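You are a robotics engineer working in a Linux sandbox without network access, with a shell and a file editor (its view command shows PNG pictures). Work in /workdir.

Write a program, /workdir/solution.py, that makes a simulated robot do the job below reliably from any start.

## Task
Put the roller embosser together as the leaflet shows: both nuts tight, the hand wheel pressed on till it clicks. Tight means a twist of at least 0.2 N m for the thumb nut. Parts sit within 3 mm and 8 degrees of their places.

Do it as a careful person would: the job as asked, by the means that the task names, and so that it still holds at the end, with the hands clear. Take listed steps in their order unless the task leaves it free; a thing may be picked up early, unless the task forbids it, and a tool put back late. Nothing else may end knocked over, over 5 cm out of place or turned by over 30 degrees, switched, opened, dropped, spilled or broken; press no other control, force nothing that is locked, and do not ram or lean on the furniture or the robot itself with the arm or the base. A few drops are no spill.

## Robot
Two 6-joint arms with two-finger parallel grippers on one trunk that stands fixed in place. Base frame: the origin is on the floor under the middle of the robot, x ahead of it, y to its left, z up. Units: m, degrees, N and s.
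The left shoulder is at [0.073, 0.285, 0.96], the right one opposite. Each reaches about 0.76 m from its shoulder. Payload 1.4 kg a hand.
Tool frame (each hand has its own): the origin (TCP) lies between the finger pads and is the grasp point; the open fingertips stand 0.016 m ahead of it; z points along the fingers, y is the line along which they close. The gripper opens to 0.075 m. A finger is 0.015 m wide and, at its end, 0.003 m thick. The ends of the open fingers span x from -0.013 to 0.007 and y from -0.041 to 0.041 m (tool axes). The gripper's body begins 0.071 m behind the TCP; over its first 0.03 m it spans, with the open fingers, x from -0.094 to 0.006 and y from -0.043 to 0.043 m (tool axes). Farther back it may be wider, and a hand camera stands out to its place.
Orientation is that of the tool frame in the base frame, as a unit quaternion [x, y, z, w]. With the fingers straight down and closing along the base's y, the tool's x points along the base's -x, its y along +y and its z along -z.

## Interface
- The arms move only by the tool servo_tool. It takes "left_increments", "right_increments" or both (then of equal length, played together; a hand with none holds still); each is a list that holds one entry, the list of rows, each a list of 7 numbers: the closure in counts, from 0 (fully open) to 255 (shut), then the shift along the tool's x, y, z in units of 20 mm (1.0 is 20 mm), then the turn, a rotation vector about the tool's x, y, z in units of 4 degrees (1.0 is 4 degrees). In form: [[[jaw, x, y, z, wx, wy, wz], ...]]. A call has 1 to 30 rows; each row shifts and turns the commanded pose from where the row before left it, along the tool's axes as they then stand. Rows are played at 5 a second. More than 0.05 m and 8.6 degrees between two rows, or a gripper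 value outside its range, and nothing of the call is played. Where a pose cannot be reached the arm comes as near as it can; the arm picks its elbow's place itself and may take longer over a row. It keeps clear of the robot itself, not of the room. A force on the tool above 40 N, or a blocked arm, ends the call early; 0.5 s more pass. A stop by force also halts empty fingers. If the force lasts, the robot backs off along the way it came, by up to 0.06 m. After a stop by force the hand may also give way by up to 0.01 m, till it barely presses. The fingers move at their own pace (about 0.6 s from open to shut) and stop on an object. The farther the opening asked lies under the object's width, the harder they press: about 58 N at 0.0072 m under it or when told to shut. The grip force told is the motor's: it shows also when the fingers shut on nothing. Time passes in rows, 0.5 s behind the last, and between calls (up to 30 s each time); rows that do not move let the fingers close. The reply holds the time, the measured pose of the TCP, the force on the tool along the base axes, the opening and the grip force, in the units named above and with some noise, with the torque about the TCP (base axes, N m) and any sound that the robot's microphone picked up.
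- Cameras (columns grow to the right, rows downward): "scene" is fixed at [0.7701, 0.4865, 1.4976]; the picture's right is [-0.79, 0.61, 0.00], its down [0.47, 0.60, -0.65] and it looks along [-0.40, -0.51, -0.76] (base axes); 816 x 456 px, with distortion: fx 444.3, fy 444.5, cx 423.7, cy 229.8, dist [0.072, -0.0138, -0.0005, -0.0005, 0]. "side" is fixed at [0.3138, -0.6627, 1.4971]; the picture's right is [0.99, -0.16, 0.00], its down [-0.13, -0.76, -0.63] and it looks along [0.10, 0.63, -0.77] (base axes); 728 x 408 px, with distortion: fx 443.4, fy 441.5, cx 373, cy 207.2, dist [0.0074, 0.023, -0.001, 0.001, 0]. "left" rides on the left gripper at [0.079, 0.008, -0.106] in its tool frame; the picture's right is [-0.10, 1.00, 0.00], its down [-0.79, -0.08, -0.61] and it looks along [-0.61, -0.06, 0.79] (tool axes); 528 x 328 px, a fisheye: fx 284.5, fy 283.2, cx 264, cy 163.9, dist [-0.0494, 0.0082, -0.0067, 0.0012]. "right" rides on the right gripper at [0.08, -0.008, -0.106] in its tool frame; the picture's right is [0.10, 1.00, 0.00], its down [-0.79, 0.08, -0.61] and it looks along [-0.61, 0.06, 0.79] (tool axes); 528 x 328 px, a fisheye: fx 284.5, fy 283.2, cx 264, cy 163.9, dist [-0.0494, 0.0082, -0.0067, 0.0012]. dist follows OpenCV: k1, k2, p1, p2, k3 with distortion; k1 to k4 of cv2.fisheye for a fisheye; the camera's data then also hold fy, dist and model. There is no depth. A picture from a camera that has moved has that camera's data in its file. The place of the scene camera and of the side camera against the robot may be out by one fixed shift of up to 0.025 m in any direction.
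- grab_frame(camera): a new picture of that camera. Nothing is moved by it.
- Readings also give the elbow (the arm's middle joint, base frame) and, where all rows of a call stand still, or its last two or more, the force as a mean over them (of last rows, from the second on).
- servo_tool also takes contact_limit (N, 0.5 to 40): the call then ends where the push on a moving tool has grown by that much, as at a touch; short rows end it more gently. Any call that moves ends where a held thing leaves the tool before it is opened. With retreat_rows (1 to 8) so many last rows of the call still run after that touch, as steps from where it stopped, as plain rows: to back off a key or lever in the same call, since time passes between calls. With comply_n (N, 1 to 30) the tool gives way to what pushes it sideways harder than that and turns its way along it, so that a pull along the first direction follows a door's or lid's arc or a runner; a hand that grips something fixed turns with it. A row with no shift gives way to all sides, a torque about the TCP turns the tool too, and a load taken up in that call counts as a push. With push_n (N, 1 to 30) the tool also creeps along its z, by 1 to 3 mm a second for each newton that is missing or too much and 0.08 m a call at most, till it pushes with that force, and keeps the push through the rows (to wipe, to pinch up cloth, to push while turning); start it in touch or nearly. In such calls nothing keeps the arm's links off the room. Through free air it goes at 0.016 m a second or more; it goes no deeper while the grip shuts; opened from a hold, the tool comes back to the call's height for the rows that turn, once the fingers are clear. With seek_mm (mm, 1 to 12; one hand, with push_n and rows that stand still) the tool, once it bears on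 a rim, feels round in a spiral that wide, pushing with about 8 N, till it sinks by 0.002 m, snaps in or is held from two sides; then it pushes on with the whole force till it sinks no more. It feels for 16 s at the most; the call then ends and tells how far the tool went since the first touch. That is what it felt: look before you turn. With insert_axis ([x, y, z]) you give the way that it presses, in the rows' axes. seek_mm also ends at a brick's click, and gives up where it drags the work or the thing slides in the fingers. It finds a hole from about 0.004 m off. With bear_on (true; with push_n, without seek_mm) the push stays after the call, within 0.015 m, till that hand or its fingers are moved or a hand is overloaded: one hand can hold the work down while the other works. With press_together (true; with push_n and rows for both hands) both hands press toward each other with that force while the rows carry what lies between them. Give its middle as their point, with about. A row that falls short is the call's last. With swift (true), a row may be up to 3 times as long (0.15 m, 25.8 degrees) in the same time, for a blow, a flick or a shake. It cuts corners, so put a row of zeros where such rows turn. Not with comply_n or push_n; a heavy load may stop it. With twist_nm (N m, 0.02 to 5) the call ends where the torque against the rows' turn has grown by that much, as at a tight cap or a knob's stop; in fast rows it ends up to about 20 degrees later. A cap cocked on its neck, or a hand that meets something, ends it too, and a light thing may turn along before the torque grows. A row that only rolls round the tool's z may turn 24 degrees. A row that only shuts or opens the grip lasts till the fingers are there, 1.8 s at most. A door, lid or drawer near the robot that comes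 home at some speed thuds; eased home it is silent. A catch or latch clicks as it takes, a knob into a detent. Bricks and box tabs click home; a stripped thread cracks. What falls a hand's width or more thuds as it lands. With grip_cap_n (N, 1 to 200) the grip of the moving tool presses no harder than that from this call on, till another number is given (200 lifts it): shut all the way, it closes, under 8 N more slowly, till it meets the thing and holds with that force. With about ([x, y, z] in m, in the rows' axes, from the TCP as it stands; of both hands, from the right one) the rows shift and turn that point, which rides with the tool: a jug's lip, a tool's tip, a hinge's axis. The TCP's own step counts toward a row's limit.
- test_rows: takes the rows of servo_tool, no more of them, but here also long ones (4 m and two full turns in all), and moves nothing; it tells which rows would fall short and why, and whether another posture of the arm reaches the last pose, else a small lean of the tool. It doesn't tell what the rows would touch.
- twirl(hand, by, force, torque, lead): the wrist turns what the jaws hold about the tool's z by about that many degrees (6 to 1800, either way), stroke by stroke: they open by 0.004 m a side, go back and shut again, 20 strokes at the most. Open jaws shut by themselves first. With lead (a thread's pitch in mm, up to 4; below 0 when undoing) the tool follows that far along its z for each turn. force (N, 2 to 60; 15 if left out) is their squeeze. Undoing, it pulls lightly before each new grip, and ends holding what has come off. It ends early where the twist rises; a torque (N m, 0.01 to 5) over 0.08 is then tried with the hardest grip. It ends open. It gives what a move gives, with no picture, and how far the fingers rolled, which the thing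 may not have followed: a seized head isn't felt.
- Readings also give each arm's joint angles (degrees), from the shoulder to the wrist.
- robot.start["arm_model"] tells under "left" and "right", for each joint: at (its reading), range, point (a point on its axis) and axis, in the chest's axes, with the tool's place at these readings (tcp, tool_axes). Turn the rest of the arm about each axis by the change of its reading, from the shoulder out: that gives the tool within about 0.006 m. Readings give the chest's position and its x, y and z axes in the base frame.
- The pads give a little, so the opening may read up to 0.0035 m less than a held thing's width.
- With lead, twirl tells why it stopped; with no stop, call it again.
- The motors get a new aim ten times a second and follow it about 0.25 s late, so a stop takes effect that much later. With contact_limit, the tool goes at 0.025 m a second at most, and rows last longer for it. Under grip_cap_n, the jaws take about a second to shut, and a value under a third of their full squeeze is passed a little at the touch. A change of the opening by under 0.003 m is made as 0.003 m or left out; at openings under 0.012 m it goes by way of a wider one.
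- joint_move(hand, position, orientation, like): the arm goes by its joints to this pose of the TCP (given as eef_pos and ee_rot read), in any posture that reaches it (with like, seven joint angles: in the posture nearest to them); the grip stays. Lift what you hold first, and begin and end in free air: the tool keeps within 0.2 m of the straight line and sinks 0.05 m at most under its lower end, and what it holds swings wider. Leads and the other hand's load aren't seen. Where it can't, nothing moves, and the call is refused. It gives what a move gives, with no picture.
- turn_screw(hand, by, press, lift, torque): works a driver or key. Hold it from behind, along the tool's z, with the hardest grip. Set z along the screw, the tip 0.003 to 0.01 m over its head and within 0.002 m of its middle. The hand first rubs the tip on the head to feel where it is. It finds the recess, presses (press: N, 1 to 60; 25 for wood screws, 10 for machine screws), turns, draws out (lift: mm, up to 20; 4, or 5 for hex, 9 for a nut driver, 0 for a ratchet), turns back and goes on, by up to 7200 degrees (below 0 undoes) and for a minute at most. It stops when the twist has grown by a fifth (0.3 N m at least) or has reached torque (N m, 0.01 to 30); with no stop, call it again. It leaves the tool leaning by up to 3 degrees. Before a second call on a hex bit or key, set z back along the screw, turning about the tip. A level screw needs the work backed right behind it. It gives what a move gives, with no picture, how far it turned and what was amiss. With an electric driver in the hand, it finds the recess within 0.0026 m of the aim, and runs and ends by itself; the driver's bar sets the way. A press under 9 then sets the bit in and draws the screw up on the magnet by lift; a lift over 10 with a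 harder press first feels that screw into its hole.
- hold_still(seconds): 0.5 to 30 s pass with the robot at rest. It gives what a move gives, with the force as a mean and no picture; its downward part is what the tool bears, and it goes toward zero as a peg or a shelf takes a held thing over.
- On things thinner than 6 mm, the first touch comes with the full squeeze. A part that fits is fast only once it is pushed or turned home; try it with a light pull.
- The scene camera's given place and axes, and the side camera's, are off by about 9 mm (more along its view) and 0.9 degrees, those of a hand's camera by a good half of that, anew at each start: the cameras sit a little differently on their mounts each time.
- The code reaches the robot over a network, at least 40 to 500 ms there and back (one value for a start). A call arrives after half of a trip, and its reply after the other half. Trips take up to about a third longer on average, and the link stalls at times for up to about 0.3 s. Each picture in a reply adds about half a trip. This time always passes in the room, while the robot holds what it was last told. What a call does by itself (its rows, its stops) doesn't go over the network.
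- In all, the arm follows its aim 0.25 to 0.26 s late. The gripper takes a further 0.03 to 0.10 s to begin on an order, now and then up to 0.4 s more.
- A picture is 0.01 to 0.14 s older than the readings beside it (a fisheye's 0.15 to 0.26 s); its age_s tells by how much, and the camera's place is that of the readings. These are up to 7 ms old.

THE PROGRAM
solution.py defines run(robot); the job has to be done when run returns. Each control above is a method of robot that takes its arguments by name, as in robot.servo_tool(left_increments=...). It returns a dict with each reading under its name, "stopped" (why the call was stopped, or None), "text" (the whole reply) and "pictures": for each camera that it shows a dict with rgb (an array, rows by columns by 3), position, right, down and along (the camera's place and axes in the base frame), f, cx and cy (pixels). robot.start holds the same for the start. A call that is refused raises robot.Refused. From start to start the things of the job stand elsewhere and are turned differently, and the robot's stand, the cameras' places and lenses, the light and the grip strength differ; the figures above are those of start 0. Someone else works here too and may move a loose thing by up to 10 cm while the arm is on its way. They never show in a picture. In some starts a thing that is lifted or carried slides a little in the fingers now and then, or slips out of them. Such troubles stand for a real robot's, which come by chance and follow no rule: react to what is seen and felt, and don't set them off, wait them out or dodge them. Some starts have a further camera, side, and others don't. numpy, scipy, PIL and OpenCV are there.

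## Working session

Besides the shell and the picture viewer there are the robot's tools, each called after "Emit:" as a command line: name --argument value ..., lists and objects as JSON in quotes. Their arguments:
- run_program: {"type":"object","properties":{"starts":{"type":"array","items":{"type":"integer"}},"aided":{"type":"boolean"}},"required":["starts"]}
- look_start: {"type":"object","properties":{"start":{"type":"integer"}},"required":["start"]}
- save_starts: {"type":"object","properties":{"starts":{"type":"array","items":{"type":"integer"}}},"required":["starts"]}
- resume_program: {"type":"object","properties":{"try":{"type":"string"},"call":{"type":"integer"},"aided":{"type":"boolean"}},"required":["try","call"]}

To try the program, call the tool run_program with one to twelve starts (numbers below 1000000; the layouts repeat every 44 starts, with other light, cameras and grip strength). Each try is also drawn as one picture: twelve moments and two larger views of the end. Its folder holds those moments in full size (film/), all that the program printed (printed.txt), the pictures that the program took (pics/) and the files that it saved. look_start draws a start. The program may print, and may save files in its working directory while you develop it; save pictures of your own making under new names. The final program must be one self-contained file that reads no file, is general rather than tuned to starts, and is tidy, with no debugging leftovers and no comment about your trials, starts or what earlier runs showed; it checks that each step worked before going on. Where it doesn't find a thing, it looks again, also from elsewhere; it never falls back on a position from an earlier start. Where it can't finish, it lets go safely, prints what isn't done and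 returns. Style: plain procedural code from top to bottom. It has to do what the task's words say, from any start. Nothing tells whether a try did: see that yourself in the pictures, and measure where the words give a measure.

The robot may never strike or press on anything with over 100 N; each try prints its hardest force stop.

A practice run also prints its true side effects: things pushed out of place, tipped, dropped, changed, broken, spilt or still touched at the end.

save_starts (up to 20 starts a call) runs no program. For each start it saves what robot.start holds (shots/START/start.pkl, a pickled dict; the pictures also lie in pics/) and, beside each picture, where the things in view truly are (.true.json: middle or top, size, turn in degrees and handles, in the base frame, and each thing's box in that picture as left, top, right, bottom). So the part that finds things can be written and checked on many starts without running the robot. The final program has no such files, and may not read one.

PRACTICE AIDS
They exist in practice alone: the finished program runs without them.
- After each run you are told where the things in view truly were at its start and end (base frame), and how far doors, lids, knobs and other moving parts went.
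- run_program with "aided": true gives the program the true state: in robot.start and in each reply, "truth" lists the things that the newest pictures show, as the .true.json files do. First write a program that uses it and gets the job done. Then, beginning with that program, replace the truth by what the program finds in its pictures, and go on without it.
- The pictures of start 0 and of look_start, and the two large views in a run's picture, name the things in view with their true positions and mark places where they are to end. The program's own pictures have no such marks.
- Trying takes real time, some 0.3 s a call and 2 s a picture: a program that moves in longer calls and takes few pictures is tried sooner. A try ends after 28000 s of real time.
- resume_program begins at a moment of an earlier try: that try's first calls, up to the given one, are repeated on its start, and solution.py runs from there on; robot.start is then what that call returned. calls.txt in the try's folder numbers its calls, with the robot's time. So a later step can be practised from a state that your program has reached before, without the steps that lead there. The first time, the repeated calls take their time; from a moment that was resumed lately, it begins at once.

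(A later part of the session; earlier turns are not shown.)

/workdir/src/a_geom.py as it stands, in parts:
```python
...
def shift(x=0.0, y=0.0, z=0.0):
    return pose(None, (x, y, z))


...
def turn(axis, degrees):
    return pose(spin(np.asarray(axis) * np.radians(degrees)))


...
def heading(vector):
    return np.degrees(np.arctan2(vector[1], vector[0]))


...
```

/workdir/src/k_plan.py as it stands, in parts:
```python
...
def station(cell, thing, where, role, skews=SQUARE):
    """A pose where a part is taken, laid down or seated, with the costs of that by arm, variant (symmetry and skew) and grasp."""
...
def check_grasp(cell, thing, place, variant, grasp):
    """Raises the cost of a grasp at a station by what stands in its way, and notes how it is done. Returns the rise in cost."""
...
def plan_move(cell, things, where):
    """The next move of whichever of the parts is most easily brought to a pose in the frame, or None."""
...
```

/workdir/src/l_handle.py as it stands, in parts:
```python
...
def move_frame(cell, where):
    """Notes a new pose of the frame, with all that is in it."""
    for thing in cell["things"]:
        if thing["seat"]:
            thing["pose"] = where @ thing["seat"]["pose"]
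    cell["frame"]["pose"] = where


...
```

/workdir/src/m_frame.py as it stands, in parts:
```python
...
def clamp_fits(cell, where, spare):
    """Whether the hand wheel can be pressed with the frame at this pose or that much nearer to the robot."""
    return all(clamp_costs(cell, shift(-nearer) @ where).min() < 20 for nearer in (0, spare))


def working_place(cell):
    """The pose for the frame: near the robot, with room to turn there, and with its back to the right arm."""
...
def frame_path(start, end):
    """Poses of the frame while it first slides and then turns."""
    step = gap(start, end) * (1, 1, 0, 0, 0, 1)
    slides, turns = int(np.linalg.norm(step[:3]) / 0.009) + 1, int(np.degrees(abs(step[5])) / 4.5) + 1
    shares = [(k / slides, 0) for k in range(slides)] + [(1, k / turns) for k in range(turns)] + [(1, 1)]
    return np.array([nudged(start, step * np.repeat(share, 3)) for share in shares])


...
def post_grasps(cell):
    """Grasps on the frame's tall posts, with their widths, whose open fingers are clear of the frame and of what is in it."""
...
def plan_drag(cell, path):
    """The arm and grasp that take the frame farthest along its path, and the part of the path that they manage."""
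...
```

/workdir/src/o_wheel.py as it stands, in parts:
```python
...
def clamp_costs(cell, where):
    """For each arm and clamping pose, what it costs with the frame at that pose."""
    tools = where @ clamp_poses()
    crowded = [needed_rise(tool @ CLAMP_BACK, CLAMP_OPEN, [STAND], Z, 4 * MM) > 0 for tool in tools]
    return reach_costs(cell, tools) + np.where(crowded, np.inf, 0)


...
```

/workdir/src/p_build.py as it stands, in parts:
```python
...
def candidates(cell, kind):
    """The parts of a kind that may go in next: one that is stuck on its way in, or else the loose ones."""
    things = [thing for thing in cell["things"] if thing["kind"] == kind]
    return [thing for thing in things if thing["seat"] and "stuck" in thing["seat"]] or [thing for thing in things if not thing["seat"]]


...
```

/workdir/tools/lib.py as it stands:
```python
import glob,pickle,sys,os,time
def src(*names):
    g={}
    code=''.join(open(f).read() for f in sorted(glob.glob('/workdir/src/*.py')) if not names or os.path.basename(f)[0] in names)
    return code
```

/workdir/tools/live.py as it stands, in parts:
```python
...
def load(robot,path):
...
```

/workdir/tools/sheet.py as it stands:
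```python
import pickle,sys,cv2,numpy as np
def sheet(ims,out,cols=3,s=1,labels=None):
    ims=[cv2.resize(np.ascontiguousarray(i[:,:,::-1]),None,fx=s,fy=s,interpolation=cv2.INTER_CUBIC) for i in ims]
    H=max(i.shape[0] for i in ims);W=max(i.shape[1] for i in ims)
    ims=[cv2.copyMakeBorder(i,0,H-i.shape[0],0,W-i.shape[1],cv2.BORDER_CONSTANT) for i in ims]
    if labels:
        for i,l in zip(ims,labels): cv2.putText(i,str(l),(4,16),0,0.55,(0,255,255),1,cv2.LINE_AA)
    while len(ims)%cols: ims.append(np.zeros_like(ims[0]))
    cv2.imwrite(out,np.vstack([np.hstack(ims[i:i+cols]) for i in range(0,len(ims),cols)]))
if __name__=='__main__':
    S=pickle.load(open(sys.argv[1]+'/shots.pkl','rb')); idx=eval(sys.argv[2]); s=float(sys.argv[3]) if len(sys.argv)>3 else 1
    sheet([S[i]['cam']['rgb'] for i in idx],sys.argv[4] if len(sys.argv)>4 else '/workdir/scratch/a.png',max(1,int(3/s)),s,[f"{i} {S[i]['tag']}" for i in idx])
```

```bash
cd /workdir; cat tools/live.py; cat tools/off.py; cat scratch/a2.py; cat tools/ed.py; cat scratch/smoke.py
```

```text
# helpers for test programs that run on the robot
import sys; sys.path[:0]=['/workdir/tools']
from lib import *
exec(compile(src(),'SRC','exec'))
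from sheet import sheet
np.set_printoptions(suppress=True,precision=2,linewidth=200)
U=np.array([1000]*3+[57.3]*3)
NAME={'embosser frame':'frame','half bearing':'half','double bearing':'double','spring pad':'pad','rubber roller':'rubber','flower roller':'flower','top bridge':'bridge','feed plate':'feed','thumb nut':'nut','hand wheel':'wheel'}
G={'calls':0,'truth':None,'log':None}
def log(*a):
    if G['log'] is None: G['log']=open('log.txt','w')
    print(f"[{G['calls']}]",*a,file=G['log'],flush=True)
class Proxy:
    def __init__(s,r): s.r=r;s.start=r.start;s.Refused=r.Refused;G.update(calls=0,log=None,moves=None,truth=r.start.get('truth'))
    def __getattr__(s,n):
        def call(**k):
            G['calls']+=1;r=getattr(s.r,n)(**k);G['last']=r
            if r.get('truth'): G['truth']=r['truth']
            if n=='servo_tool':
                for l in r['text'].split('\n'):
                    if not l.startswith(('time_s','left_','right_','left ','right ','chest','stopped','stops so far')) and l.strip(): log('NOTE',l[:200])
            if r.get('stopped'): log('STOPPED',n,r['stopped'])
            for l in r['text'].split('\n'):
                if n!='servo_tool' and any(w in l.lower() for w in('sound','heard','click','thud','crack')): log('HEARD',l[:200])
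            return r
        return call
def state(cell,arm,tag=''):
    r=cell['reply'];h=arm['hand']
    log(tag,'lag',gap(arm['aim'],arm['read'])*U,'F',r.get(h+'_mean force',r[h+'_wrist_force']),'T',r[h+'_wrist_torque'],'w',arm['opening'],r['stopped'] or '')
def save(cell,name):
    c={k:v for k,v in cell.items() if k not in('robot','reply','grasps','blank view','rim')}
    sh=[(t,t.pop('shape')) for t in cell['things']+[cell[k] for k in('mat','ground','rests','leaflet')]]
    pickle.dump((c,G['calls']),open(f'{name}.pkl','wb'))
    for t,s in sh: t['shape']=s
    log('SAVED',name)
def load(robot,path):
    c,n=pickle.load(open(path,'rb'))
    c['rim']=make_thing('rim',c['mat']['pose']);c.setdefault('mirages',[])
    for t in c['things']+[c[k] for k in('mat','ground','rests','leaflet')]: t['shape']=SHAPES[t['kind']]
    c.update(robot=robot,grasps={});c.setdefault('clicked',False)
    for t in c['things']:
        if t['kind'] in('flower','wheel') and not t['seat'] and t['pose'][1,0]>0: t['pose']=t['pose']@turn(Z,180)
    st=pickle.load(open('/workdir/shots/0/start.pkl','rb'))['pictures']['left'];c['blank view']={'rgb':st['rgb'],'lens':st}
    for t in c['things']: t.setdefault('unsure',False);t.setdefault('misses',0)
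    for a in c['arms']: a.setdefault('shunned',[])
    if robot: G['calls']=n;take_in(c,robot.start)
    return c
def drawn(view,things,others=None,s=2,g=0.7):
    im=cv2.resize((255*(view['rgb']/255)**g).astype(np.uint8),None,fx=s,fy=s,interpolation=cv2.INTER_CUBIC)
    for t in things:
        e=edges_of(view,t,*visible_outline(view,t,things if others is None else others))
        for u in e['pixels']: cv2.circle(im,(int(((u[0]+.5)*s-.5)*16),int(((u[1]+.5)*s-.5)*16)),8,(0,255,255),-1,cv2.LINE_AA,4)
    return im
def shot(cell,view,name,things=None):
    cv2.imwrite(f"{G['calls']:03d}_{name}.jpg",drawn(view,things or cell['things'],cell['things'])[:,:,::-1])
def raw(v): return dict(hand=v['arm']['hand'],rgb=v['rgb'],lens=v['lens'],read=v['read'],camera=v['camera'],opening=v['opening'],mount=v['arm']['mount'])
def true_in_frame(kind,near=None):
    T=G['truth'];F=[t for t in T if t['name']=='embosser frame']
    if F: G['F']=shift(*F[0]['centre'])@turn(Z,F[0]['yaw'])@shift(z=-.056)
    return [(apply(inverse(G['F']),t['centre']).round(4)*1000,t['tilt'],t['yaw'],[round(z*1000-749) for z in t['foot_top_z']]) for t in T if NAME.get(t['name'])==kind and np.linalg.norm(apply(inverse(G['F']),t['centre'])[:2])<.125]
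def file_view(cell,path,opening):
    import json
    j=json.load(open(path+'.json'));j['rgb']=cv2.imread(path+'.png')[:,:,::-1].copy()
    return make_view(cell['arms'][path.endswith('right')],j,opening)
def crop(view,things,others=None,r=55,s=4):
    u=project(view['lens'],apply(inverse(view['camera']),things[0]['pose'][:3,3][None]))[0]
    return cv2.getRectSubPix(drawn(view,things,others,s),(2*r*s,2*r*s),(float(u[0]*s),float(u[1]*s)))
def brief(r): return ' | '.join(l for l in r['text'].split('\n') if not l.startswith(('left_','right_','left ','right ','chest')))
exec(compile(open('/workdir/tools/hooks.py').read(),'HOOKS','exec'))
# offline helpers
import sys; sys.path[:0]=['/workdir/tools']
from lib import *
exec(src())
from sheet import sheet
from truth import things as truth_of
np.set_printoptions(suppress=True,precision=2,linewidth=200)
U=np.array([1000]*3+[57.3]*3)
NAME={'embosser frame':'frame','half bearing':'half','double bearing':'double','spring pad':'pad','rubber roller':'rubber','flower roller':'flower','top bridge':'bridge','feed plate':'feed','thumb nut':'nut','hand wheel':'wheel'}
def drawn(view,things,others=None,s=2,g=0.7):
    im=cv2.resize((255*(view['rgb']/255)**g).astype(np.uint8),None,fx=s,fy=s,interpolation=cv2.INTER_CUBIC)
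    for t in things:
        e=edges_of(view,t,*visible_outline(view,t,things if others is None else others))
        for u in e['pixels']: cv2.circle(im,(int(((u[0]+.5)*s-.5)*16),int(((u[1]+.5)*s-.5)*16)),8,(0,255,255),-1,cv2.LINE_AA,4)
    return im
def load_survey(path):
    R,A,T=pickle.load(open(path,'rb'))
    for a in A: a.update(error=usual_error(a),mount=a['given mount'],held=None,beyond=np.zeros(6));a['error weights']=first_error_weights(a)
    V=[]
    for r in R:
        v=dict(r,arm=A[r['hand']=='right'],**edge_images(r['rgb']));v['camera']=expected_camera(v);V.append(v)
    return {'arms':A,'things':[],'fixed':[]},V
def report(cell,s,T=None):
    T=T or truth_of(s);mat=cell['mat'];T0=truth_of(s%44)
    w=[t for t in T0 if t['name']=='hand wheel'][0];M=shift(*w['centre'])@turn(Z,w['yaw']+180)@shift(-.026,.19,-.024);C=M@inverse(mat['pose']);out=[]
    for kind,n in COUNTS.items():
        F=[f for f in cell['things'] if f['kind']==kind];o=kind[:3]
        for f in F:
            c=apply(C@f['pose'],{'frame':(0,0,.056),'rubber':(.0095,0,0)}.get(kind,(0,0,0)))
            t=min((t for t in T if NAME.get(t['name'])==kind),key=lambda t:np.linalg.norm(c-t['centre']));d=np.linalg.norm(c-t['centre'])*1000
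            tilt=angle_between(f['pose'][:3,2],Z);dt=abs(tilt-t['tilt'])
            if kind in('rubber','flower','wheel'): dt=0
            if kind=='frame': dt=abs((heading(f['pose'][:3,0])-t['yaw']+180)%360-180)
            if kind in('double','pad','nut'): dt=min(dt,abs(180-tilt-t['tilt']))
            o+=f" {f['support']*100:.0f}"+(f"!!({d:.0f},{tilt:.0f}|{t['tilt']})" if d>4 or dt>8 else '')
        if len(F)<n: o+=' !!MISSING'
        out.append(o)
    return f"mat {mat['support']:.2f} {gap(M,mat['pose'])[:3]*1000} "+' '.join(out)
def truth_cell(s):
    """a cell with true poses and nominal arms"""
    T=truth_of(s);w=[t for t in T if t['name']=='hand wheel'][0];M=shift(*w['centre'])@turn(Z,w['yaw']+180)@shift(-.026,.19,-.024)
    st=pickle.load(open(f'/workdir/shots/{s}/start.pkl','rb'))
    cell=make_cell(type('R',(),{'start':st}))
    cell['mat']=make_thing('mat',M);cell.update(ground=make_thing("ground",M),rests=make_thing("rests",M),rim=make_thing("rim",M),leaflet=make_thing("leaflet",M@LEAFLET_ON_MAT))
    for t in T:
        k=NAME.get(t['name'])
        if not k: continue
        R=turn(Z,t['yaw']);c=np.array(t['centre'])
        if k in('rubber','flower','wheel'): R=pose(M[:3,:3])@turn(Z,-90)
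        elif t['tilt']==180: R=R@turn(X,180)
        elif abs(t['tilt']-90)<3: R=R@turn(Y,90)
        elif t['tilt']>1:
            b=beyond_mat(cell,c);o=M[:3,b.argmax()];o=o*np.sign(o@(c-M[:3,3]));tl=t['tilt']
            R=turn(np.cross(Z,o),min(tl,180-tl))@R@(turn(X,180) if tl>90 else np.eye(4))
        P=shift(*c)@R@shift(*-np.array({'frame':(0,0,.056),'rubber':(.0095,0,0)}.get(k,(0,0,0))))
        cell['things'].append(make_thing(k,P))
    cell['frame']=[t for t in cell['things'] if t['kind']=='frame'][0]
    return cell
import sys; sys.path[:0]=['/workdir/tools']
from live import *
import live
live.log=lambda *a:print(*a)
cell=load(None,sys.argv[1]);k=int(sys.argv[2]);S=SEATS[k];cell['reply']={'time_s':0}
for t in candidates(cell,S['kind']): print(t['kind'],t['pose'][:3,3]*1000,t['pose'][:3,:3].T.ravel())
p=plan_move(cell,candidates(cell,S['kind']),cell['frame']['pose']@S['pose'])
if p:
    T=grasp_pose(p);a=p['arm'];print('tool',T[:3,3]*1000,'z',T[:3,2],'x',T[:3,0],'tilt',angle_between(T[:3,2],-Z),'joints',np.degrees(read_joints(a,T)),'room',joint_room(a,T))
    for T1 in (T,hover_pose(T)):
        g=apply(T1,gripper_shape(p['opening'])['points'])
        print([(o['kind'],round(1000*distance_to(o['shape']['pieces'],apply(inverse(o['pose']),g)).min(),1)) for o in obstacles(cell,p['thing'])+[cell['ground']] if distance_to(o['shape']['pieces'],apply(inverse(o['pose']),g)).min()<.03])
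    print(cell['arms'][1]['error'][:9]*57.3)
def sub(f,a,b):
    f='/workdir/src/'+f if '/' not in f else f
    s=open(f).read(); assert s.count(a)==1,(f,a,s.count(a)); open(f,'w').write(s.replace(a,b))
def redef(f,name,new):
    """replace the top-level function `name`"""
    import re
    f='/workdir/src/'+f if '/' not in f else f
    s=open(f).read(); m=re.search(r'^def '+name+r'\(.*?(?=\n\n\n|\Z)',s,re.S|re.M); assert m,name
    end='\n' if m.end()==len(s) else ''
    open(f,'w').write(s[:m.start()]+new.strip('\n')+end+s[m.end():])
# runs the program's logic against a kinematic fake; vision results are forced. usage: smoke.py layout failure_rate seed
import sys,os; sys.path[:0]=['/workdir/tools']
os.makedirs('/tmp/smoke'+sys.argv[3],exist_ok=True);os.chdir('/tmp/smoke'+sys.argv[3])
import live
from live import *
import off,random
s,P,seed=int(sys.argv[1]),float(sys.argv[2]),int(sys.argv[3]);random.seed(seed)
cell=off.truth_cell(s);st=cell['robot'].start;L=live.__dict__
for a in cell['arms']: a['white']=np.array([200.,200,200])
for t in cell['things']: t['support']=.5
bad=lambda w=1: random.random()<P*w
class Fake:
    Refused=RuntimeError;start=st
    def __init__(s): s.p={a['hand']:a['read'] for a in cell['arms']};s.w={'left':.075,'right':.075};s.t=0;s.n=0
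    def rep(s,stopped=None,text=''):
        r=dict(text=text,stopped=stopped,time_s=s.t)
        for h,p in s.p.items(): r.update({h+'_eef_pos':p[:3,3],h+'_ee_rot':Rotation.from_matrix(p[:3,:3]).as_quat(),h+'_grip_width':s.w[h],h+'_finger_force':50,h+'_wrist_force':[0,0,0],h+'_wrist_torque':[0,0,.4]})
        return r
    def servo_tool(s,**k):
        stop=None
        for a in cell['arms']:
            h=a['hand']
            for row in k.get(h+'_increments',[[]])[0]:
                assert len(row)==7 and np.isfinite(row).all()
                f=3 if k.get('swift') else 1
                assert np.linalg.norm(row[1:4])*.02<=.05*f and np.linalg.norm(row[4:])*4<=8.6*f,row
                s.p[h]=s.p[h]@pose(spin(np.radians(4*np.array(row[4:]))),.02*np.array(row[1:4]));s.t+=.2
                s.w[h]=max(.075*(1-row[0]/255),(G.get('w') or 0)*(0 if bad(.004) else 1))
        if 'twist_nm' in k: s.n+=1;stop='twist' if s.n%5==0 else None
        return s.rep(stop,'heard: snap' if G.get('press') and not bad() else '')
    def grab_frame(s,camera):
        a=cell['arms'][camera=='right'];c=s.p[camera]@a['given mount']
        return {'text':'','pictures':{camera:dict(st['pictures'][camera],right=c[:3,0],down=c[:3,1],along=c[:3,2],position=c[:3,3])}}
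L['shot']=L['keep']=L['save']=lambda *a,**k:None
L['search_step']=lambda *a,**k:np.zeros(6)
def adjust_(views,things,*a,**k):
    for t in things: t['support']=.05 if bad(.3) else .6-30*(np.linalg.norm(t['pose'][:3,3]-(cell['frame']['pose']@G['S']['pose'])[:3,3])*G['fit'] if G.get('fit') else 0);t['seen']=300;t['colour']=0
L['adjust']=adjust_;L['colour_share']=lambda *a:1.
L['settle']=lambda c,v,g,*a,**k:adjust_(v,[g])
L['appraise']=lambda v,t,o:t.update(distinct=t['support']-.25,bare=0)
L['fit_at']=lambda *a,**k:None;L['with_groove']=lambda v,a,b:b
def survey_(c): pass
L['survey']=survey_;L['make_cell']=lambda r:(cell.update(robot=r),take_in(cell,F.rep()),cell)[2]
spare=[make_thing(t['kind'],t['pose']) for t in cell['things']]
def find_parts_(c,v,kind,n=0):
    if missing(c,kind) and not bad():
        o=[t for t in spare if t['kind']==kind and not any(overlap(t,u) for u in c['things'])]
        if o: c['things'].append(make_thing(kind,o[0]['pose']))
L['find_parts']=find_parts_
def flag(name,key,val):
    f=L[name]
    def g(*a,**k):
        old=G.get(key);G[key]=val(*a)
        try: return f(*a,**k)
        finally: G[key]=old
    L[name]=g
flag('make_move','w',lambda c,p,*a:p['width']);flag('drag','w',lambda c,p:p['width']);flag('screw_down','w',lambda *a:.026);flag('press_wheel','press',lambda *a:1)
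flag('fit_part','S',lambda c,p:p);flag('fit_in_frame','fit',lambda *a:1);flag('lay_aside','w',lambda *a:.019)
f0=L['pick_up']
def pick_(c,p): G['w']=p['width'];return f0(c,p)
L['pick_up']=pick_
f1=L['twist_lag'];L['twist_lag']=lambda a:4 if sys._getframe(1).f_code.co_name=='tighten' else 0
f2=L['offset_now'];L['offset_now']=lambda *a:f2(*a)+(Z*.02 if bad(.5) else 0)
if len(sys.argv)>4: L['DROP'].update({k:.5 for k in COUNTS})
F=Fake();L['run'](F)
print(open('log.txt').read()[-300:])
```

```bash
cd /workdir; cp -r src scratch/src_bak7; export OMP_NUM_THREADS=1 OPENBLAS_NUM_THREADS=1; cat > scratch/w1.py <<'EOF'
import sys; sys.path[:0]=['/workdir/tools']
from live import *
import live
live.log=lambda *a:print(*a)
cell=load(None,sys.argv[1]);S=SEATS[14];cell['reply']={'time_s':0}
F=cell['frame']['pose'];print(F[:3,3]*1000,heading(F[:3,0]),clamp_fits(cell,F,0),clamp_costs(cell,F))
w=candidates(cell,'wheel')[0]
g=station(cell,w,F@S['pose'],'seat');print('seat finite',np.isfinite(g['costs']).sum((1,2)),g['costs'].min((1,2)))
idx=np.argwhere(np.isfinite(g['costs'].min(0)))
ok=0
for v,k in idx[:400]:
    ok+=np.isfinite(check_grasp(cell,w,g,v,k))
print('checked ok',ok,'of',min(len(idx),400))
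goal=working_place(cell);print('goal',goal[:3,3]*1000,heading(goal[:3,0]))
print('post grasps',len(post_grasps(cell)))
p=plan_drag(cell,frame_path(F,goal));print(p and (p['arm']['hand'],len(p['path']),len(frame_path(F,goal)),p['width']))
move_frame(cell,goal);plan_move(cell,[w],goal@S['pose'])
EOF
python scratch/w1.py runs/040_start652/room524.pkl; grep "FRAME AT" runs/040_start652/log.txt
```

```text
[391.28 120.36 749.14] 131.14770522721724 True [[6.66  inf  inf]
 [ inf  inf  inf]]
seat finite [299 240] [4.64 8.36]
checked ok 0 of 400
goal [403.87 111.39 749.73] 122.0
post grasps 0
None
PLAN wheel t=0 cpu 0.2 left cost 39 moves 1 rise 0.0 open 62 w 48 skew 0
[38] FRAME AT [409.31 129.02 749.14] 120.4709093701704 t=76
```

```bash
cd /workdir; export OMP_NUM_THREADS=1 OPENBLAS_NUM_THREADS=1; cat > scratch/w2.py <<'EOF'
import sys,glob; sys.path[:0]=['/workdir/tools']
from live import *
import live
live.log=lambda *a:None
S=SEATS[14]
for d in sorted(glob.glob('runs/0[34][0-9]_start*/s13.pkl'))[-26:]:
    cell=load(None,d);cell['reply']={'time_s':0}
    try: F0=pickle.load(open(d.replace('s13','placed'),'rb'))[0]['frame']['pose']
    except Exception: continue
    F=cell['frame']['pose'];w=candidates(cell,'wheel')
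    if not w: continue
    w=w[0];out=[]
    for dy,dx in ((0,0),(4,0),(8,0),(12,0),(0,-.01),(0,-.02),(4,-.01)):
        move_frame(cell,shift(dx)@F@turn(Z,dy))
        g=station(cell,w,cell['frame']['pose']@S['pose'],'seat');c=g['costs'].min(0);best=np.inf
        for i in np.argsort(c,None)[:120]:
            v,k=np.unravel_index(i,c.shape)
            if not np.isfinite(c[v,k]): break
            if np.isfinite(check_grasp(cell,w,g,v,k)): best=c[v,k];break
        out.append('%3.0f/%.0f'%(best,clamp_costs(cell,cell['frame']['pose']).min()))
    print(d[5:-8],(F[:2,3]*1000).round(),round(heading(F[:3,0])),'drift',(gap(F0,F)*U)[[0,1,5]].round(1),' '.join(out),flush=True)
EOF
python scratch/w2.py
```

```text
035_start39 [452.  85.] 123 drift [ 0.2 -0.1 -0. ]   8/7   8/7   8/7   7/7   8/7   8/7   8/7
036_start104 [399.  36.] 114 drift [ 0.2  0.9 -0.3]   6/7   6/7   7/7   6/7   6/7   6/inf   6/7
036_start322 [402. 113.] 123 drift [-0.1 -1.2  0.5]   8/7 inf/7 inf/7 inf/7 inf/7 inf/inf inf/7
036_start374 [407. 134.] 120 drift [ 0.4 -0.7  0.1] inf/10 inf/7 inf/7 inf/7 inf/8 inf/inf inf/7
036_start420 [416. -43.] 124 drift [ 1.2  0.5 -0. ]   6/7   6/6   6/6   6/6   6/6   6/6   6/6
036_start517 [402.  11.] 120 drift [ 1.   1.4 -0.1]   6/7   6/7   6/6   6/6   6/7   6/inf   6/7
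036_start569 [402.  91.] 123 drift [-0.8  0.1 -0.2]   8/7   7/7   7/7 inf/6 inf/7 inf/inf   7/7
036_start86 [401.  49.] 124 drift [-0.2  0.3 -0.4]   7/7   7/7   6/6   6/6   7/7   7/inf   6/7
039_start576 [405.  85.] 123 drift [-0.6  1.5  0. ]   8/7   7/7   7/7 inf/6   8/7 inf/inf   7/7
039_start581 [425.  -0.] 119 drift [-0.1  0.8 -0.2]   6/7   6/7   6/7   6/6   6/7   6/7   6/7
039_start582 [445.  46.] 124 drift [ 0.1 -1.6 -0. ]   7/7   7/7   7/7   7/6   7/7   7/7   7/7
039_start583 [406.  32.] 123 drift [-0.1  0.3 -0.2]   7/7   6/7   6/6   6/6   6/7   6/inf   6/7
039_start584 [457.  51.] 123 drift [-0.8 -0.2  0.1]   8/7   7/7   7/7   7/7   7/7   7/7   7/7
039_start593 [401.  87.] 121 drift [ 1.6  1.7 -0.4]   8/7   8/7 inf/7 inf/6   8/7 inf/inf inf/7
039_start597 [410.  -4.] 113 drift [ 5.9 -5.3  0.2]   6/7   6/7   6/7   6/7   6/7   6/7   6/7
040_start621 [402.  87.] 124 drift [-0.4  0.8 -0.1]   8/7   7/7   7/7 inf/6 inf/7   7/inf   7/7
040_start623 [420.  36.] 119 drift [ 0.3  1.2 -0.2]   7/7   7/7   7/7   6/7   6/7   6/7   7/7
040_start624 [403. -45.] 122 drift [ 0.2  1.  -0.3]   6/7   6/6   6/6   6/6   6/7   6/inf   6/6
040_start646 [414.  46.] 122 drift [ 0.4  0.8 -0.3]   7/7   7/7   6/7   6/6   7/7   7/7   7/7
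040_start647 [442.  15.] 123 drift [-0.1  1.3 -0.4]   7/7   6/7   6/7   6/6   6/7   6/7   6/7
040_start648 [402. 151.] 124 drift [ 1.1 -1.3 -0. ] inf/9 inf/7 inf/7 inf/7 inf/7 inf/inf inf/7
040_start651 [408.  55.] 122 drift [ 0.7  1.6 -0.6]   7/7   7/7   7/7   6/6   7/7   6/inf   7/7
040_start652 [391. 120.] 131 drift [-18.   -8.7  10.7] inf/7 inf/6 inf/6 inf/6 inf/inf inf/inf inf/inf
040_start653 [410.  55.] 123 drift [ 0.3  1.2 -0.3]   7/7   7/7   7/7   6/6   7/7   7/7   7/7
040_start654 [405. -15.] 120 drift [ 0.3  1.1 -0.5]   6/7   6/7   6/6   6/6   6/7   6/inf   6/7
040_start656 [402.  86.] 115 drift [-0.2  0.1 -0. ]   8/13   8/7   8/7   7/7   8/13   8/inf   8/7
```

```bash
cd /workdir; cat src/d_parts.py; sed -i 's/\[:120\]/[:1200]/; s/\[-26:\]/[-26:]/' scratch/w2.py; sed -i "s/if not w: continue/if not w or F[1,3]<.08: continue/" scratch/w2.py; export OMP_NUM_THREADS=1 OPENBLAS_NUM_THREADS=1; python scratch/w2.py
```

```text
# ---------------------------------------------------------------- the parts of the kit and the gripper (mm)

AXIS_Y, SLOT_X, STUD_Y = 17.5, 80.0, 21.0
BASE_TOP, SILL, POST_TOP, STUD_TOP, PIN_TOP = 12.3, 24.0, 95.0, 111.4, 104.0
FEED_X, FEED_Y, FEED_TOP, FEED_PIN_TOP = 58.0, -34.5, 48.0, 56.5
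BASE_HALF = np.array([94, 62.5]) * MM
ROLLERS, COLLAR = ("rubber", "flower"), 7 * MM
MAT_HALF, MAT_RIM, MAT_THICKNESS = np.array([150.0, 380.0]), 6.0, 9.0


def frame_shape():
    """The origin is under the middle of the base; x runs toward the hand wheel, y away from the feed plate."""
    boxes, rods = [(-94, 94, -62, 62.5, 0, BASE_TOP)], []
    for s in (-1, 1):
        boxes.append((s * 73.8, s * 86.2, AXIS_Y - 11.3, AXIS_Y + 11.3, BASE_TOP, SILL))
        boxes.append((s * 52, s * 64, FEED_Y - 11.8, FEED_Y + 11.8, BASE_TOP, FEED_TOP))
        rods.append((2, (s * FEED_X, FEED_Y, FEED_TOP), FEED_PIN_TOP - FEED_TOP, 1.9))
        for t in (-1, 1):
            boxes.append((s * 73.8, s * 86.2, AXIS_Y + t * 11.3, AXIS_Y + t * 30.1, BASE_TOP, POST_TOP))
            top, radius = (STUD_TOP, 2.8) if s == t else (PIN_TOP, 2.2)
            rods.append((2, (s * SLOT_X, AXIS_Y + t * STUD_Y, POST_TOP), top - POST_TOP, radius))
    return make_shape(boxes, rods, step=2)


def slider_shape(height, upper_groove, lower_groove):
    boxes = [(-9.5, 9.5, -5.5, 5.5, lower_groove - height / 2, height / 2 - upper_groove)]
    for t in (-1, 1):
        boxes.append((-9.5, 9.5, t * 5.5, t * 11, -height / 2, height / 2))
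        boxes += [(s * 6.5, s * 9.5, t * 11, t * 16, -height / 2, height / 2) for s in (-1, 1)]
    return make_shape(boxes)


def roller_shape(with_stub):
    rods = [(0, (-92, 0, 0), 189 if with_stub else 184, 4.9), (0, (-49.5, 0, 0), 99, 15),
            (0, (-70, 0, 0), 4.5, 7), (0, (65.5, 0, 0), 4.5, 7)]
    return make_shape([], rods + [(0, (97, 0, 0), 14, 3.8)] * with_stub, step=1.5)


SHAPES = {
    "frame": frame_shape(),
    "half": slider_shape(14, 5, 0),
    "double": slider_shape(30, 5, 5),
    "pad": slider_shape(12, 0, 0),
    "rubber": roller_shape(True),
    "flower": roller_shape(False),
    "bridge": make_shape([(-68, 68, -12, 12, -3, 3), (68, 92, -30, 30, -3, 3), (-68, -92, -30, 30, -3, 3)], [],
                         [(2, (s * SLOT_X, t * STUD_Y, z), 3.2) for s in (-1, 1) for t in (-1, 1) for z in (-3, 3)], 1.5),
    "feed": make_shape([(-66, 66, -22, 22, -5.5, -1.5), (47, 50, -22, 22, -1.5, 5.5), (-47, -50, -22, 22, -1.5, 5.5)], [],
                       [(2, (s * FEED_X, 0, z), 2.7) for s in (-1, 1) for z in (-5.5, -1.5)], 1.5),
    "nut": make_shape([], [(2, (0, 0, -5), 10, 13)], [(2, (0, 0, z), 2.8) for z in (-5, 5)]),
    "wheel": make_shape([], [(0, (-7, 0, 0), 14, 24)], [(0, (x, 0, 0), 4) for x in (-7, 7)]),
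    "mat": make_shape([np.r_[np.outer(MAT_HALF - MAT_RIM, (-1, 1)).ravel(), -0.6, 0]], step=5),
    "ground": make_shape([(-900, 900, -900, 900, -99, -MAT_THICKNESS), np.r_[np.outer(MAT_HALF, (-1, 1)).ravel(), -99, 0]], step=300),
    "rests": make_shape([(50, 112, y - 5, y + 5, 0, 8) for y in (180, 320)] + [(84, 128, y - 5, y + 5, 0, 8) for y in (-320, -220)]
                        + [(x - 3, x + 3, 215, 285, 0, 5) for x in (-111, -77, -32, 2)]
                        + [(x - 3, x + 3, -205, -175, 0, 8) for x in (6, 46)], step=3),
    "rim": make_shape([np.r_[np.outer(MAT_HALF, (-1, 1)).ravel(), -MAT_THICKNESS, -3.5]], step=15),
    "stand": make_shape([(-100, 163, -450, 450, 700, 863)], step=150),
    "leaflet": make_shape([(0, 310, -380, 320, -100, 0)], step=15),
}
# The leaflet's easel stands somewhere behind this slope.
LEAFLET_ON_MAT = shift(168 * MM, 0, -MAT_THICKNESS * MM) @ turn(Y, -63)
COUNTS = {"frame": 1, "bridge": 1, "rubber": 1, "flower": 1, "feed": 1, "wheel": 1, "pad": 2, "half": 4, "double": 2, "nut": 2}

# Cross sections of a finger: z, the x of its back edge, its thickness. Its front lies at x = 6.
FINGER = np.array([(16, -4.7, 2.6), (8, -13.2, 4.2), (-12, -29.8, 8.0), (-26, -45, 14.0), (-42, -94, 20.7), (-57, -94, 23)])
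FINGER_CORNERS = [np.array([(x, y, z) for z, back, thickness in pair for x in (6, back) for y in (0, thickness)]) * MM
                  for pair in (FINGER[[0, 1, 2]], FINGER[[2, 3]], FINGER[[3, 4, 5]])]
FINGER_PIECES = [hull_planes(corners) for corners in FINGER_CORNERS]
GRIPPER_BODY = make_shape([(-96, 8, -48, 48, -100, -56), (-74, -14, -30, 30, -200, -100),
                           (-14, 70, -12, 12, -114, -100), (66, 98, -22, 22, -124, -92)], step=20)


def finger_ridges():
    """Points along the four long edges of a finger and across its tip."""
    z = np.r_[16:-12:-2, -12:-58:-3]
    back, thickness = [np.interp(-z, -FINGER[:, 0], FINGER[:, k]) for k in (1, 2)]
    ridges = [np.c_[x, y, z] for x in (np.full(len(z), 6), back) for y in (np.zeros(len(z)), thickness)]
    return np.vstack(ridges + [[(x, y, 16) for x in (-2, 0.6, 3.3) for y in (0, 2.6)]]) * MM


FINGER_RIDGES = finger_ridges()


def gripper_shape(opening):
    """Convex pieces and edge points of the gripper in the tool's frame."""
    moved = [planes - np.outer(planes[:, 1], (0, 0, 0, opening / 2)) for planes in FINGER_PIECES]
    points = FINGER_RIDGES + opening / 2 * Y
    return {"pieces": moved + [planes * (1, -1, 1, 1) for planes in moved] + GRIPPER_BODY["pieces"],
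            "points": np.vstack([points, points * (1, -1, 1), GRIPPER_BODY["points"], GRIPPER_BODY["corners"]])}


def finger_edges(opening):
    """Points and tangents on the outline that the fingers show to their own camera."""
    outer = np.array([(6, 0, 16), (6, 2.6, 16), (6, 8.0, -12), (6, 19.8, -40)])
    inner = np.array([(-4.7, 0, 16), (-13.2, 0, 8), (-26.5, 0.4, -8), (-36, 0.9, -20)])
    points, tangents = [], []
    for line in (outer, inner) if opening > 0.03 else (outer,):
        for a, b in zip(line[:-1], line[1:]):
            places = spaced(0, np.linalg.norm(b - a), 0.8)
            points.append((a + places[:, None] * unit(b - a)) * MM + opening / 2 * Y)
            tangents.append(np.tile(unit(b - a), (len(places), 1)))
    points, tangents = np.vstack(points), np.vstack(tangents)
    return np.vstack([points, points * (1, -1, 1)]), np.vstack([tangents, tangents * (1, -1, 1)])
035_start39 [452.  85.] 123 drift [ 0.2 -0.1 -0. ]   8/7   8/7   8/7   7/7   8/7   8/7   8/7
036_start322 [402. 113.] 123 drift [-0.1 -1.2  0.5]   8/7  18/7  20/7 inf/7  17/7  19/inf  18/7
036_start374 [407. 134.] 120 drift [ 0.4 -0.7  0.1]  11/10  16/7  12/7  20/7  16/8  18/inf  18/7
036_start569 [402.  91.] 123 drift [-0.8  0.1 -0.2]   8/7   7/7   7/7 inf/6  16/7  11/inf   7/7
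039_start576 [405.  85.] 123 drift [-0.6  1.5  0. ]   8/7   7/7   7/7 inf/6   8/7   9/inf   7/7
039_start593 [401.  87.] 121 drift [ 1.6  1.7 -0.4]   8/7   8/7  10/7  24/6   8/7  19/inf  18/7
040_start621 [402.  87.] 124 drift [-0.4  0.8 -0.1]   8/7   7/7   7/7 inf/6  10/7   7/inf   7/7
040_start648 [402. 151.] 124 drift [ 1.1 -1.3 -0. ]  17/9  19/7  20/7 inf/7  19/7  19/inf  21/7
040_start652 [391. 120.] 131 drift [-18.   -8.7  10.7] inf/7 inf/6 inf/6 inf/6 inf/inf inf/inf inf/inf
040_start656 [402.  86.] 115 drift [-0.2  0.1 -0. ]   8/13   8/7   8/7   7/7   8/13   8/inf   8/7
```

```bash
cd /workdir; cat src/g_detect.py
```

```text
# ---------------------------------------------------------------- finding the parts

# Mean and scatter of log(red / green), log(blue / green) and log(brightness), with the table top as white.
COLOURS = {"frame": ((0.62, 0.16, -0.05), (0.22, 0.09, 0.45)), "bridge": ((0.56, 0.15, 0.0), (0.2, 0.09, 0.4)),
           "pad": ((1.45, -0.15, -0.3), (0.33, 0.15, 0.7)), "half": ((0.16, -0.92, -0.3), (0.15, 0.3, 0.9)),
           "flower": ((0.19, -1.05, -0.1), (0.13, 0.32, 0.5)), "wheel": ((-1.3, -0.02, -0.6), (0.33, 0.12, 0.6)),
           "rubber": ((0.03, 0.0, -2.05), (0.14, 0.14, 0.45)), "double": ((0.02, -0.1, -0.5), (0.12, 0.14, 0.65)),
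           "nut": ((-0.06, 0.09, 0.1), (0.08, 0.11, 0.5)), "feed": ((-0.04, 0.04, 0.3), (0.06, 0.07, 0.3)),
           "mat": ((-0.36, -0.16, -0.92), (0.09, 0.08, 0.32)), "wood": ((0.11, -0.3, -0.15), (0.07, 0.13, 0.3))}
# The ways a part can lie, each with the turn about the vertical after which it looks the same.
UPRIGHT, ON_SIDE, ON_END = np.eye(4), turn(Y, 90), turn(X, 90)
LIES = {"half": [(UPRIGHT, 180), (turn(X, 180), 180), (ON_SIDE, 360), (ON_END, 360)],
        "double": [(UPRIGHT, 180), (ON_SIDE, 180), (ON_END, 180)], "pad": [(UPRIGHT, 180), (ON_SIDE, 180), (ON_END, 180)],
        "nut": [(UPRIGHT, 1), (ON_END, 180)], "wheel": [(UPRIGHT, 180), (ON_SIDE, 1)],
        "frame": [(UPRIGHT, 360)], "rubber": [(UPRIGHT, 360)], "flower": [(UPRIGHT, 180)],
        "bridge": [(UPRIGHT, 180)], "feed": [(UPRIGHT, 180)]}
# The share of its edges that the pictures have to bear out for a part to count as found.
LEAST_SUPPORT = {"frame": 0.27, "bridge": 0.36, "rubber": 0.23, "flower": 0.22, "feed": 0.36, "wheel": 0.33,
                 "pad": 0.33, "half": 0.33, "double": 0.38, "nut": 0.52}
STUB = np.outer(np.arange(96, 110), X) * MM
GRID = np.stack(np.meshgrid(np.arange(-204, 261, 4), np.arange(-580, 561, 4), [0], indexing="ij"), -1)[:, :, 0] * MM


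def beyond_mat(cell, points):
    """How far outside the mat's edge the points lie, along the mat's x and y."""
    return np.abs(apply(inverse(cell["mat"]["pose"]), points)[..., :2]) - MAT_HALF * MM


def on_base(cell, points):
    """Which points are over the frame's base, once it is known."""
    if "frame" not in cell:
        return np.zeros(points.shape[:-1], bool)
    return (np.abs(apply(inverse(cell["frame"]["pose"]), points)[..., :2]) < BASE_HALF).all(-1)


def ground_height(cell, points):
    return cell["mat"]["pose"][2, 3] + MM * np.where(on_base(cell, points), BASE_TOP, -MAT_THICKNESS * (beyond_mat(cell, points).max(-1) > 0))


def resting(cell, kind, where):
    """The pose moved up or down till the part's lowest corners are on the ground."""
    corners = apply(where, SHAPES[kind]["corners"])
    lowest = corners[:, 2].min()
    return shift(z=ground_height(cell, corners[corners[:, 2] < lowest + 1.5 * MM].mean(0)) - lowest) @ where


def bell(features, mean, scatter):
    return np.exp(-0.5 * np.square((features - np.float32(mean)) / np.float32(scatter)) @ np.ones(3, np.float32)) / np.float32(np.prod(scatter))


def colour_features(view):
    logs = np.log(balanced(view) + 0.04)
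    features = np.dstack([logs[..., 0] - logs[..., 1], logs[..., 2] - logs[..., 1], logs.max(2)])
    features[view["rgb"].max(2) > 245, 1] *= 1.5
    return features


def study_colours(cell, view, sought=None):
    """Adds to a view its colour features, how likely each pixel is bare ground, and which pixels nothing known covers."""
    features = colour_features(view)
    rows, columns = features.shape[:2]
    coarse = np.stack(np.meshgrid(np.arange(0.5, columns, 2), np.arange(0.5, rows, 2)), -1)
    view["rays"] = sight_lines(view["lens"], coarse)
    ground = on_plane(view["camera"], view["rays"], cell["mat"]["pose"][2, 3])
    outside = cv2.resize(beyond_mat(cell, ground).max(1).reshape(coarse.shape[:2]), (columns, rows))
    base = on_base(cell, on_plane(view["camera"], view["rays"], cell["mat"]["pose"][2, 3] + BASE_TOP * MM))
    base = cv2.resize(cv2.dilate(base.reshape(coarse.shape[:2]).astype(np.float32), np.ones((9, 9))), (columns, rows))
    table, small = np.zeros(3, np.float32), features[::4, ::4]
    for scatter in ((0.08, 0.08, 0.35), (0.04, 0.05, 0.15)):
        weights = (bell(small, table, scatter) * (outside[::4, ::4] > 0))[:, :, None] + np.float32(1e-3)
        table = cv2.GaussianBlur(small * weights, (0, 0), 6) / cv2.GaussianBlur(weights, (0, 0), 6)[:, :, None]
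    view["features"] = features.astype(np.float16)
    view["ground"] = ((outside > -3 * MM) * bell(features, cv2.resize(table, (columns, rows)), (0.035, 0.045, 0.11))
                      + (outside < 3 * MM) * bell(features, *COLOURS["mat"]) + base * bell(features, *COLOURS["frame"])
                      + np.where(np.abs(outside + 3 * MM) < 8 * MM, 1, 0.03) * bell(features, *COLOURS["wood"])).astype(np.float32)
    view["open"] = np.ones(coarse.shape[:2], np.float32)
    cover(view, gripper_shape(view["opening"])["pieces"][:7], view["camera"] @ inverse(view["arm"]["mount"]), 0.2)
    for thing in [cell["rests"], STAND] + cell["things"]:
        if thing is not sought:
            cover(view, thing["shape"]["pieces"][thing is cell.get("frame"):], thing["pose"], thing["shape"]["radius"])


def cover(view, pieces, where, radius):
    """Marks the pixels that show these convex pieces."""
    camera = inverse(where) @ view["camera"]
    rays = view["rays"] @ camera[:3, :3].T
    near = np.flatnonzero(np.linalg.norm(np.cross(rays, camera[:3, 3]), axis=1) < radius + 2 * MM)
    view["open"].flat[near[blocked(pieces, camera[:3, 3] + rays[near], camera[:3, 3], 1.5 * MM)]] = 0


def evidence(view, kind):
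    """For each pixel, from -1 (surely not the colour of this kind of part) to 1 (surely so)."""
    own = bell(view["features"].astype(np.float32), *COLOURS[kind])
    return cv2.morphologyEx((own - view["ground"] - 1) / (own + view["ground"] + 1), cv2.MORPH_OPEN, np.ones((3, 3)))


def openness(view, pixels):
    return sample(view["open"], pixels / 2 - 0.25) * in_picture(view, pixels)


def from_above(cell, views, images, height):
    """What the images show on the grid, at a height over the ground, and how well each place is seen."""
    points = apply(cell["mat"]["pose"], GRID.reshape(-1, 3))
    points[:, 2] = ground_height(cell, points) + height
    total, weights = 0, 1e-9
    for view, image in zip(views, images):
        local = apply(inverse(view["camera"]), points)
        pixels = project(view["lens"], local)
        weight = openness(view, pixels) * (0.3 / np.linalg.norm(local, axis=1)) ** 5
        total, weights = total + weight * sample(image, pixels), weights + weight
    return ((total - 0.02) / (weights + 0.02)).reshape(GRID.shape[:2]).astype(np.float32), weights.reshape(GRID.shape[:2])


def orientations(kind):
    step = 15 if SHAPES[kind]["radius"] < 0.04 else 4
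    return [turn(Z, yaw) @ lie for lie, period in LIES[kind] for yaw in range(0, period, step)]


def likely_places(cell, views, images, kind, count):
    """Places where a patch has the part's colour and outline from above, each with the orientations that suit it."""
    shape, turns = SHAPES[kind], orientations(kind)
    above = from_above(cell, views, images, {"double": 20, "wheel": 24, "rubber": 18, "flower": 18}.get(kind, 10) * MM)[0]
    if kind not in ("frame", "bridge"):
        length = 19 if shape["radius"] < 0.04 else 45
        above -= np.maximum(*[cv2.morphologyEx(above, cv2.MORPH_OPEN, np.ones(size)) for size in ((1, length), (length, 1))]) + 1
    half, scores = int(shape["radius"] / (4 * MM)) + 3, []
    skin = shape["skin"][np.abs(shape["skin"][:, 0]) < (0.05 if kind in ROLLERS else 1)]
    for where in turns:
        inside = np.zeros((2 * half + 1, 2 * half + 1), np.float32)
        inside[tuple((half + apply(where, skin)[:, :2] / (4 * MM)).round().astype(int).T)] = 1
        around = cv2.dilate(inside, np.ones((5, 5))) - inside
        scores.append(cv2.filter2D(above, -1, inside / inside.sum() - 0.4 * around / around.sum()).astype(np.float16))
    scores = np.array(scores)
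    best, places = scores.max(0).astype(float), []
    best -= 12 * np.maximum(GRID[..., 0] - 0.17, 0) + 9 * (GRID[..., 0] < -0.19)
    while len(places) < count and best.max() > -0.45:
        row, column = np.unravel_index(best.argmax(), best.shape)
        local = scores[:, row, column]
        suited = local > local.max() - (0.16 if shape["radius"] > 0.04 else 9)
        turned = pose(cell["mat"]["pose"][:3, :3])
        place = apply(cell["mat"]["pose"], GRID[row, column])
        places.append((np.r_[place[:2], ground_height(cell, place)], [turned @ where for where, keep in zip(turns, suited) if keep]))
        best[np.linalg.norm(GRID - GRID[row, column], axis=2) < max(0.022, 0.4 * shape["radius"])] = -9
    return places


def best_views(views, place, count):
    """The numbers of the views that show a place best."""
    marks = []
    for view in views:
        local = apply(inverse(view["camera"]), place + 0.015 * np.array([X + Z, Z - X, Y + Z, Z - Y, Z]))
        marks.append(openness(view, project(view["lens"], local)).mean() ** 2 / np.linalg.norm(local[-1]) ** 2)
    return [k for k in np.argsort(marks)[::-1][:count] if marks[k] > 0.2 * max(marks)]


def rate_pose(view, field, image, kind, where, moves):
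    """How well edges and colour bear out a part at this pose plus each of the moves, and how much of it is in view."""
    shape, in_camera = SHAPES[kind], inverse(view["camera"]) @ where
    eye, moves = inverse(in_camera)[:3, 3], moves @ view["camera"][:3, :3]
    edges = drawn_edges(view, in_camera, *outline(shape, eye), shape["step"])
    if edges["length"].sum() < 30:
        return np.zeros(len(moves)), np.zeros(len(moves)), 0.0
    edges = thinned(edges, 48 if shape["radius"] < 0.04 else 120)
    weights = openness(view, edges["pixels"]) / len(edges["pixels"])
    lines = agreement(field, edges["pixels"] + np.einsum("nij,mj->mni", edges["drift"], moves), edges["normals"]) @ weights
    facing = (shape["normals"] * unit(eye - shape["skin"])).sum(1).clip(0)
    if kind in ROLLERS:
        facing *= np.abs(shape["skin"][:, 0]) < 0.049
    chosen = np.searchsorted(np.cumsum(facing), spaced(0, facing.sum(), facing.sum() / 40))
    pixels, slope = project(view["lens"], apply(in_camera, shape["skin"][chosen]), True)
    colour = sample(image, pixels + np.einsum("nij,mj->mni", slope, moves)) @ openness(view, pixels) / len(pixels)
    return lines, colour, weights.sum()


def leaning(cell, kind, place, turns):
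    """The orientations, and those that the part takes where it hangs over the edge of the mat."""
    beyond = beyond_mat(cell, place)
    if abs(beyond.max()) > 0.024 or SHAPES[kind]["radius"] > 0.04 or len(turns) > 100:
        return turns
    outward = cell["mat"]["pose"][:3, beyond.argmax()]
    axis = np.cross(Z, outward * np.sign(outward @ (place - cell["mat"]["pose"][:3, 3])))
    return turns + [turn(axis, tilt) @ where for tilt in (20, 31, 43) for where in turns if abs(where[2, 1]) < 0.5]


def propped(turns):
    """Orientations of a part that has fallen with one side on something low."""
    return [turn(spin(np.radians(way) * Z) @ X, 27) @ where for way in range(0, 360, 45) for where in turns[::2]]


def settle(cell, views, thing, others, reaches=(3, 3, 2)):
    """Fits a part that lies on the ground; a part that comes out nearly level is fitted again as level."""
    kind = thing["kind"]
    raised, tilted = kind in ("bridge", "feed"), kind == "bridge" or np.abs(thing["pose"][2, :3]).max() < np.cos(np.radians(1))
    for _ in range(2):
        thing["spread"] = spread_of((4 * MM, 4 * MM, (5 if raised else 0.8) * MM), (6, 6, 8) if tilted else (0.3, 0.3, 8))
        adjust(views, [thing], reaches, others)
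        axis = np.abs(thing["pose"][2, :3]).argmax()
        up = thing["pose"][:3, axis] * np.sign(thing["pose"][2, axis])
        if kind != "bridge" and angle_between(up, Z) < 7:
            thing["pose"], tilted = nudged(thing["pose"], np.r_[0, 0, 0, np.cross(up, Z)]), False
        if _ == 0 and not raised:
            thing["pose"] = resting(cell, kind, thing["pose"])


def merit(thing):
    """The length of a fitted thing's edges that is borne out, less what chance would give."""
    return thing["seen"] * (thing["support"] - 0.24)


def bareness(views, points):
    """The share of these points at which, and just beside which, the views show bare ground."""
    bare, shown = 0.5, 1.0
    for view in views:
        pixels = project(view["lens"], apply(inverse(view["camera"]), points))
        weights = openness(view, pixels)
        bare, shown = bare + sample(cv2.erode(view["ground"] / (view["ground"] + 20), np.ones((3, 3))), pixels) @ weights, shown + weights.sum()
    return bare / shown


def appraise(views, thing, others):
    """Notes how much of a fitted part looks like bare ground, and how much better its edges match there than a little aside."""
    moves = [np.zeros(2)] + [radius * spin((k * np.pi / 4 + radius) * Z)[0, :2] for radius in (4, 7) for k in range(8)]
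    borne = np.zeros(len(moves))
    for view in views:
        edges = edges_of(view, thing, *visible_outline(view, thing, others))
        if len(edges["points"]) > 5:
            borne += [edge_terms(view, dict(edges, pixels=edges["pixels"] + move), 2)[2] @ edges["length"] for move in moves]
    thing["distinct"] = (borne[0] - borne[1:].max()) / max(thing["seen"], 60)
    thing["bare"] = bareness(views, apply(thing["pose"], thing["shape"]["skin"][::5]))


def borne_out(thing, expected=False):
    """Whether an appraised part is really there. Less is asked of one that is where it was expected."""
    support, distinct = thing["support"] / LEAST_SUPPORT[thing["kind"]], thing["distinct"]
    if thing["seen"] < 60 or thing["bare"] > 0.3 and thing["kind"] not in ("nut", "double"):
        return False
    if expected:
        return support > 1.3 or support > 0.8 and distinct > 0.03 or distinct > 0.13
    return support > 1 and distinct > 0.03 or distinct > 0.22


def with_groove(view, found, before):
    """The pose of a half bearing, turned over if need be: the wall of its groove shows dark red, its back doesn't."""
    eye = unit((inverse(found) @ view["camera"])[:3, 3])
    if abs(eye[0]) > 0.7:
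        return found
    if abs(eye[2]) < 0.5 or abs(eye[1]) < 0.25 * abs(eye[2]):
        return found if found[:3, 2] @ before[:3, 2] > 0 else found @ turn(X, 180)
    facing = found if eye[2] > 0 else found @ turn(X, 180)
    top = np.array([[(x, y, 7) for x in range(-7, 8, 2)] for y in np.r_[-8.3, 8.3, -4.2:4.3:1.2]]) * MM
    pixels = project(view["lens"], apply(inverse(view["camera"]) @ facing, top.reshape(-1, 3))).reshape(len(top), -1, 2)
    logs = np.log(sample(cv2.GaussianBlur(view["rgb"], (0, 0), 0.5).astype(np.float32), pixels) + 6)
    redness = np.median(logs[..., 0] - logs[..., 1], axis=1)
    return facing if (redness[2:-1] + redness[3:]).max() - redness[:2].sum() > 0.36 else facing @ turn(X, 180)


def fit_at(cell, views, images, kind, place, turns, others, reach=0.008):
    """The part near a place that suits the views best, with its mark, or None."""
    chosen = best_views(views, place, 3)
    if not chosen:
        return None
    views, images = [views[k] for k in chosen], [images[k] for k in chosen]
    nearness = min(np.linalg.norm(view["camera"][:3, 3] - place) for view in views)
    fields = [line_field(view, 1.6 if nearness > 0.22 else 2.2) for view in views]
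    colour_weight = 0.08 if kind == "double" else 0.25
    heights = {"bridge": (0, 4, 8, 12), "feed": (0, 8)}.get(kind, (0,))
    moves = np.stack(np.meshgrid(*[np.arange(-reach, reach + 1e-6, 2 * MM)] * 2, np.array(heights) * MM), -1).reshape(-1, 3)

    def rate(where, steps):
        lines, colour, seen = zip(*[rate_pose(*shown, kind, where, steps) for shown in zip(views, fields, images)])
        return sum(lines) / (sum(seen) + 0.1), sum(colour) / (sum(seen) + 0.1)

    guesses, fitted = [], []
    for where in leaning(cell, kind, place, turns):
        where = resting(cell, kind, shift(*place) @ where)
        lines, colour = rate(where, moves)
        marks = lines + colour_weight * colour
        guesses.append((marks.max(), shift(*moves[marks.argmax()]) @ where))
    for _, where in sorted(guesses, key=lambda guess: -guess[0])[:5]:
        thing = make_thing(kind, where, spread_of((3 * MM, 3 * MM, 4 * MM), (9, 5, 2)))
        if kind in ROLLERS + ("bridge",):
            thing["spread"] = spread_of((3 * MM, 3 * MM, 4 * MM), (10, 5, 2) if kind == "bridge" else (0.1, 0.3, 2), where[:3, :3])
            search_thing(views, thing, others)
        settle(cell, views, thing, others)
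        thing["colour"] = rate(thing["pose"], np.zeros((1, 3)))[1][0]
        fitted.append(thing)
    best = max(fitted, key=lambda thing: merit(thing) / fitted[0]["seen"] + colour_weight * thing["colour"])
    if kind == "half":
        over = make_thing(kind, best["pose"] @ turn(X, 180))
        settle(cell, views, over, others)
        best = dict(max(best, over, key=merit), colour=best["colour"])
    if kind == "rubber" and bareness(views, apply(best["pose"], STUB)) > bareness(views, apply(best["pose"], -STUB)):
        best["pose"] = best["pose"] @ turn(Z, 180)
        settle(cell, views, best, others)
    appraise(views, best, others)
    return best


def overlap(a, b):
    """Whether two parts would be in each other's place."""
    return (distance_to(b["shape"]["pieces"], apply(inverse(b["pose"]) @ a["pose"], a["shape"]["skin"])) < 0).mean() > 0.04
```

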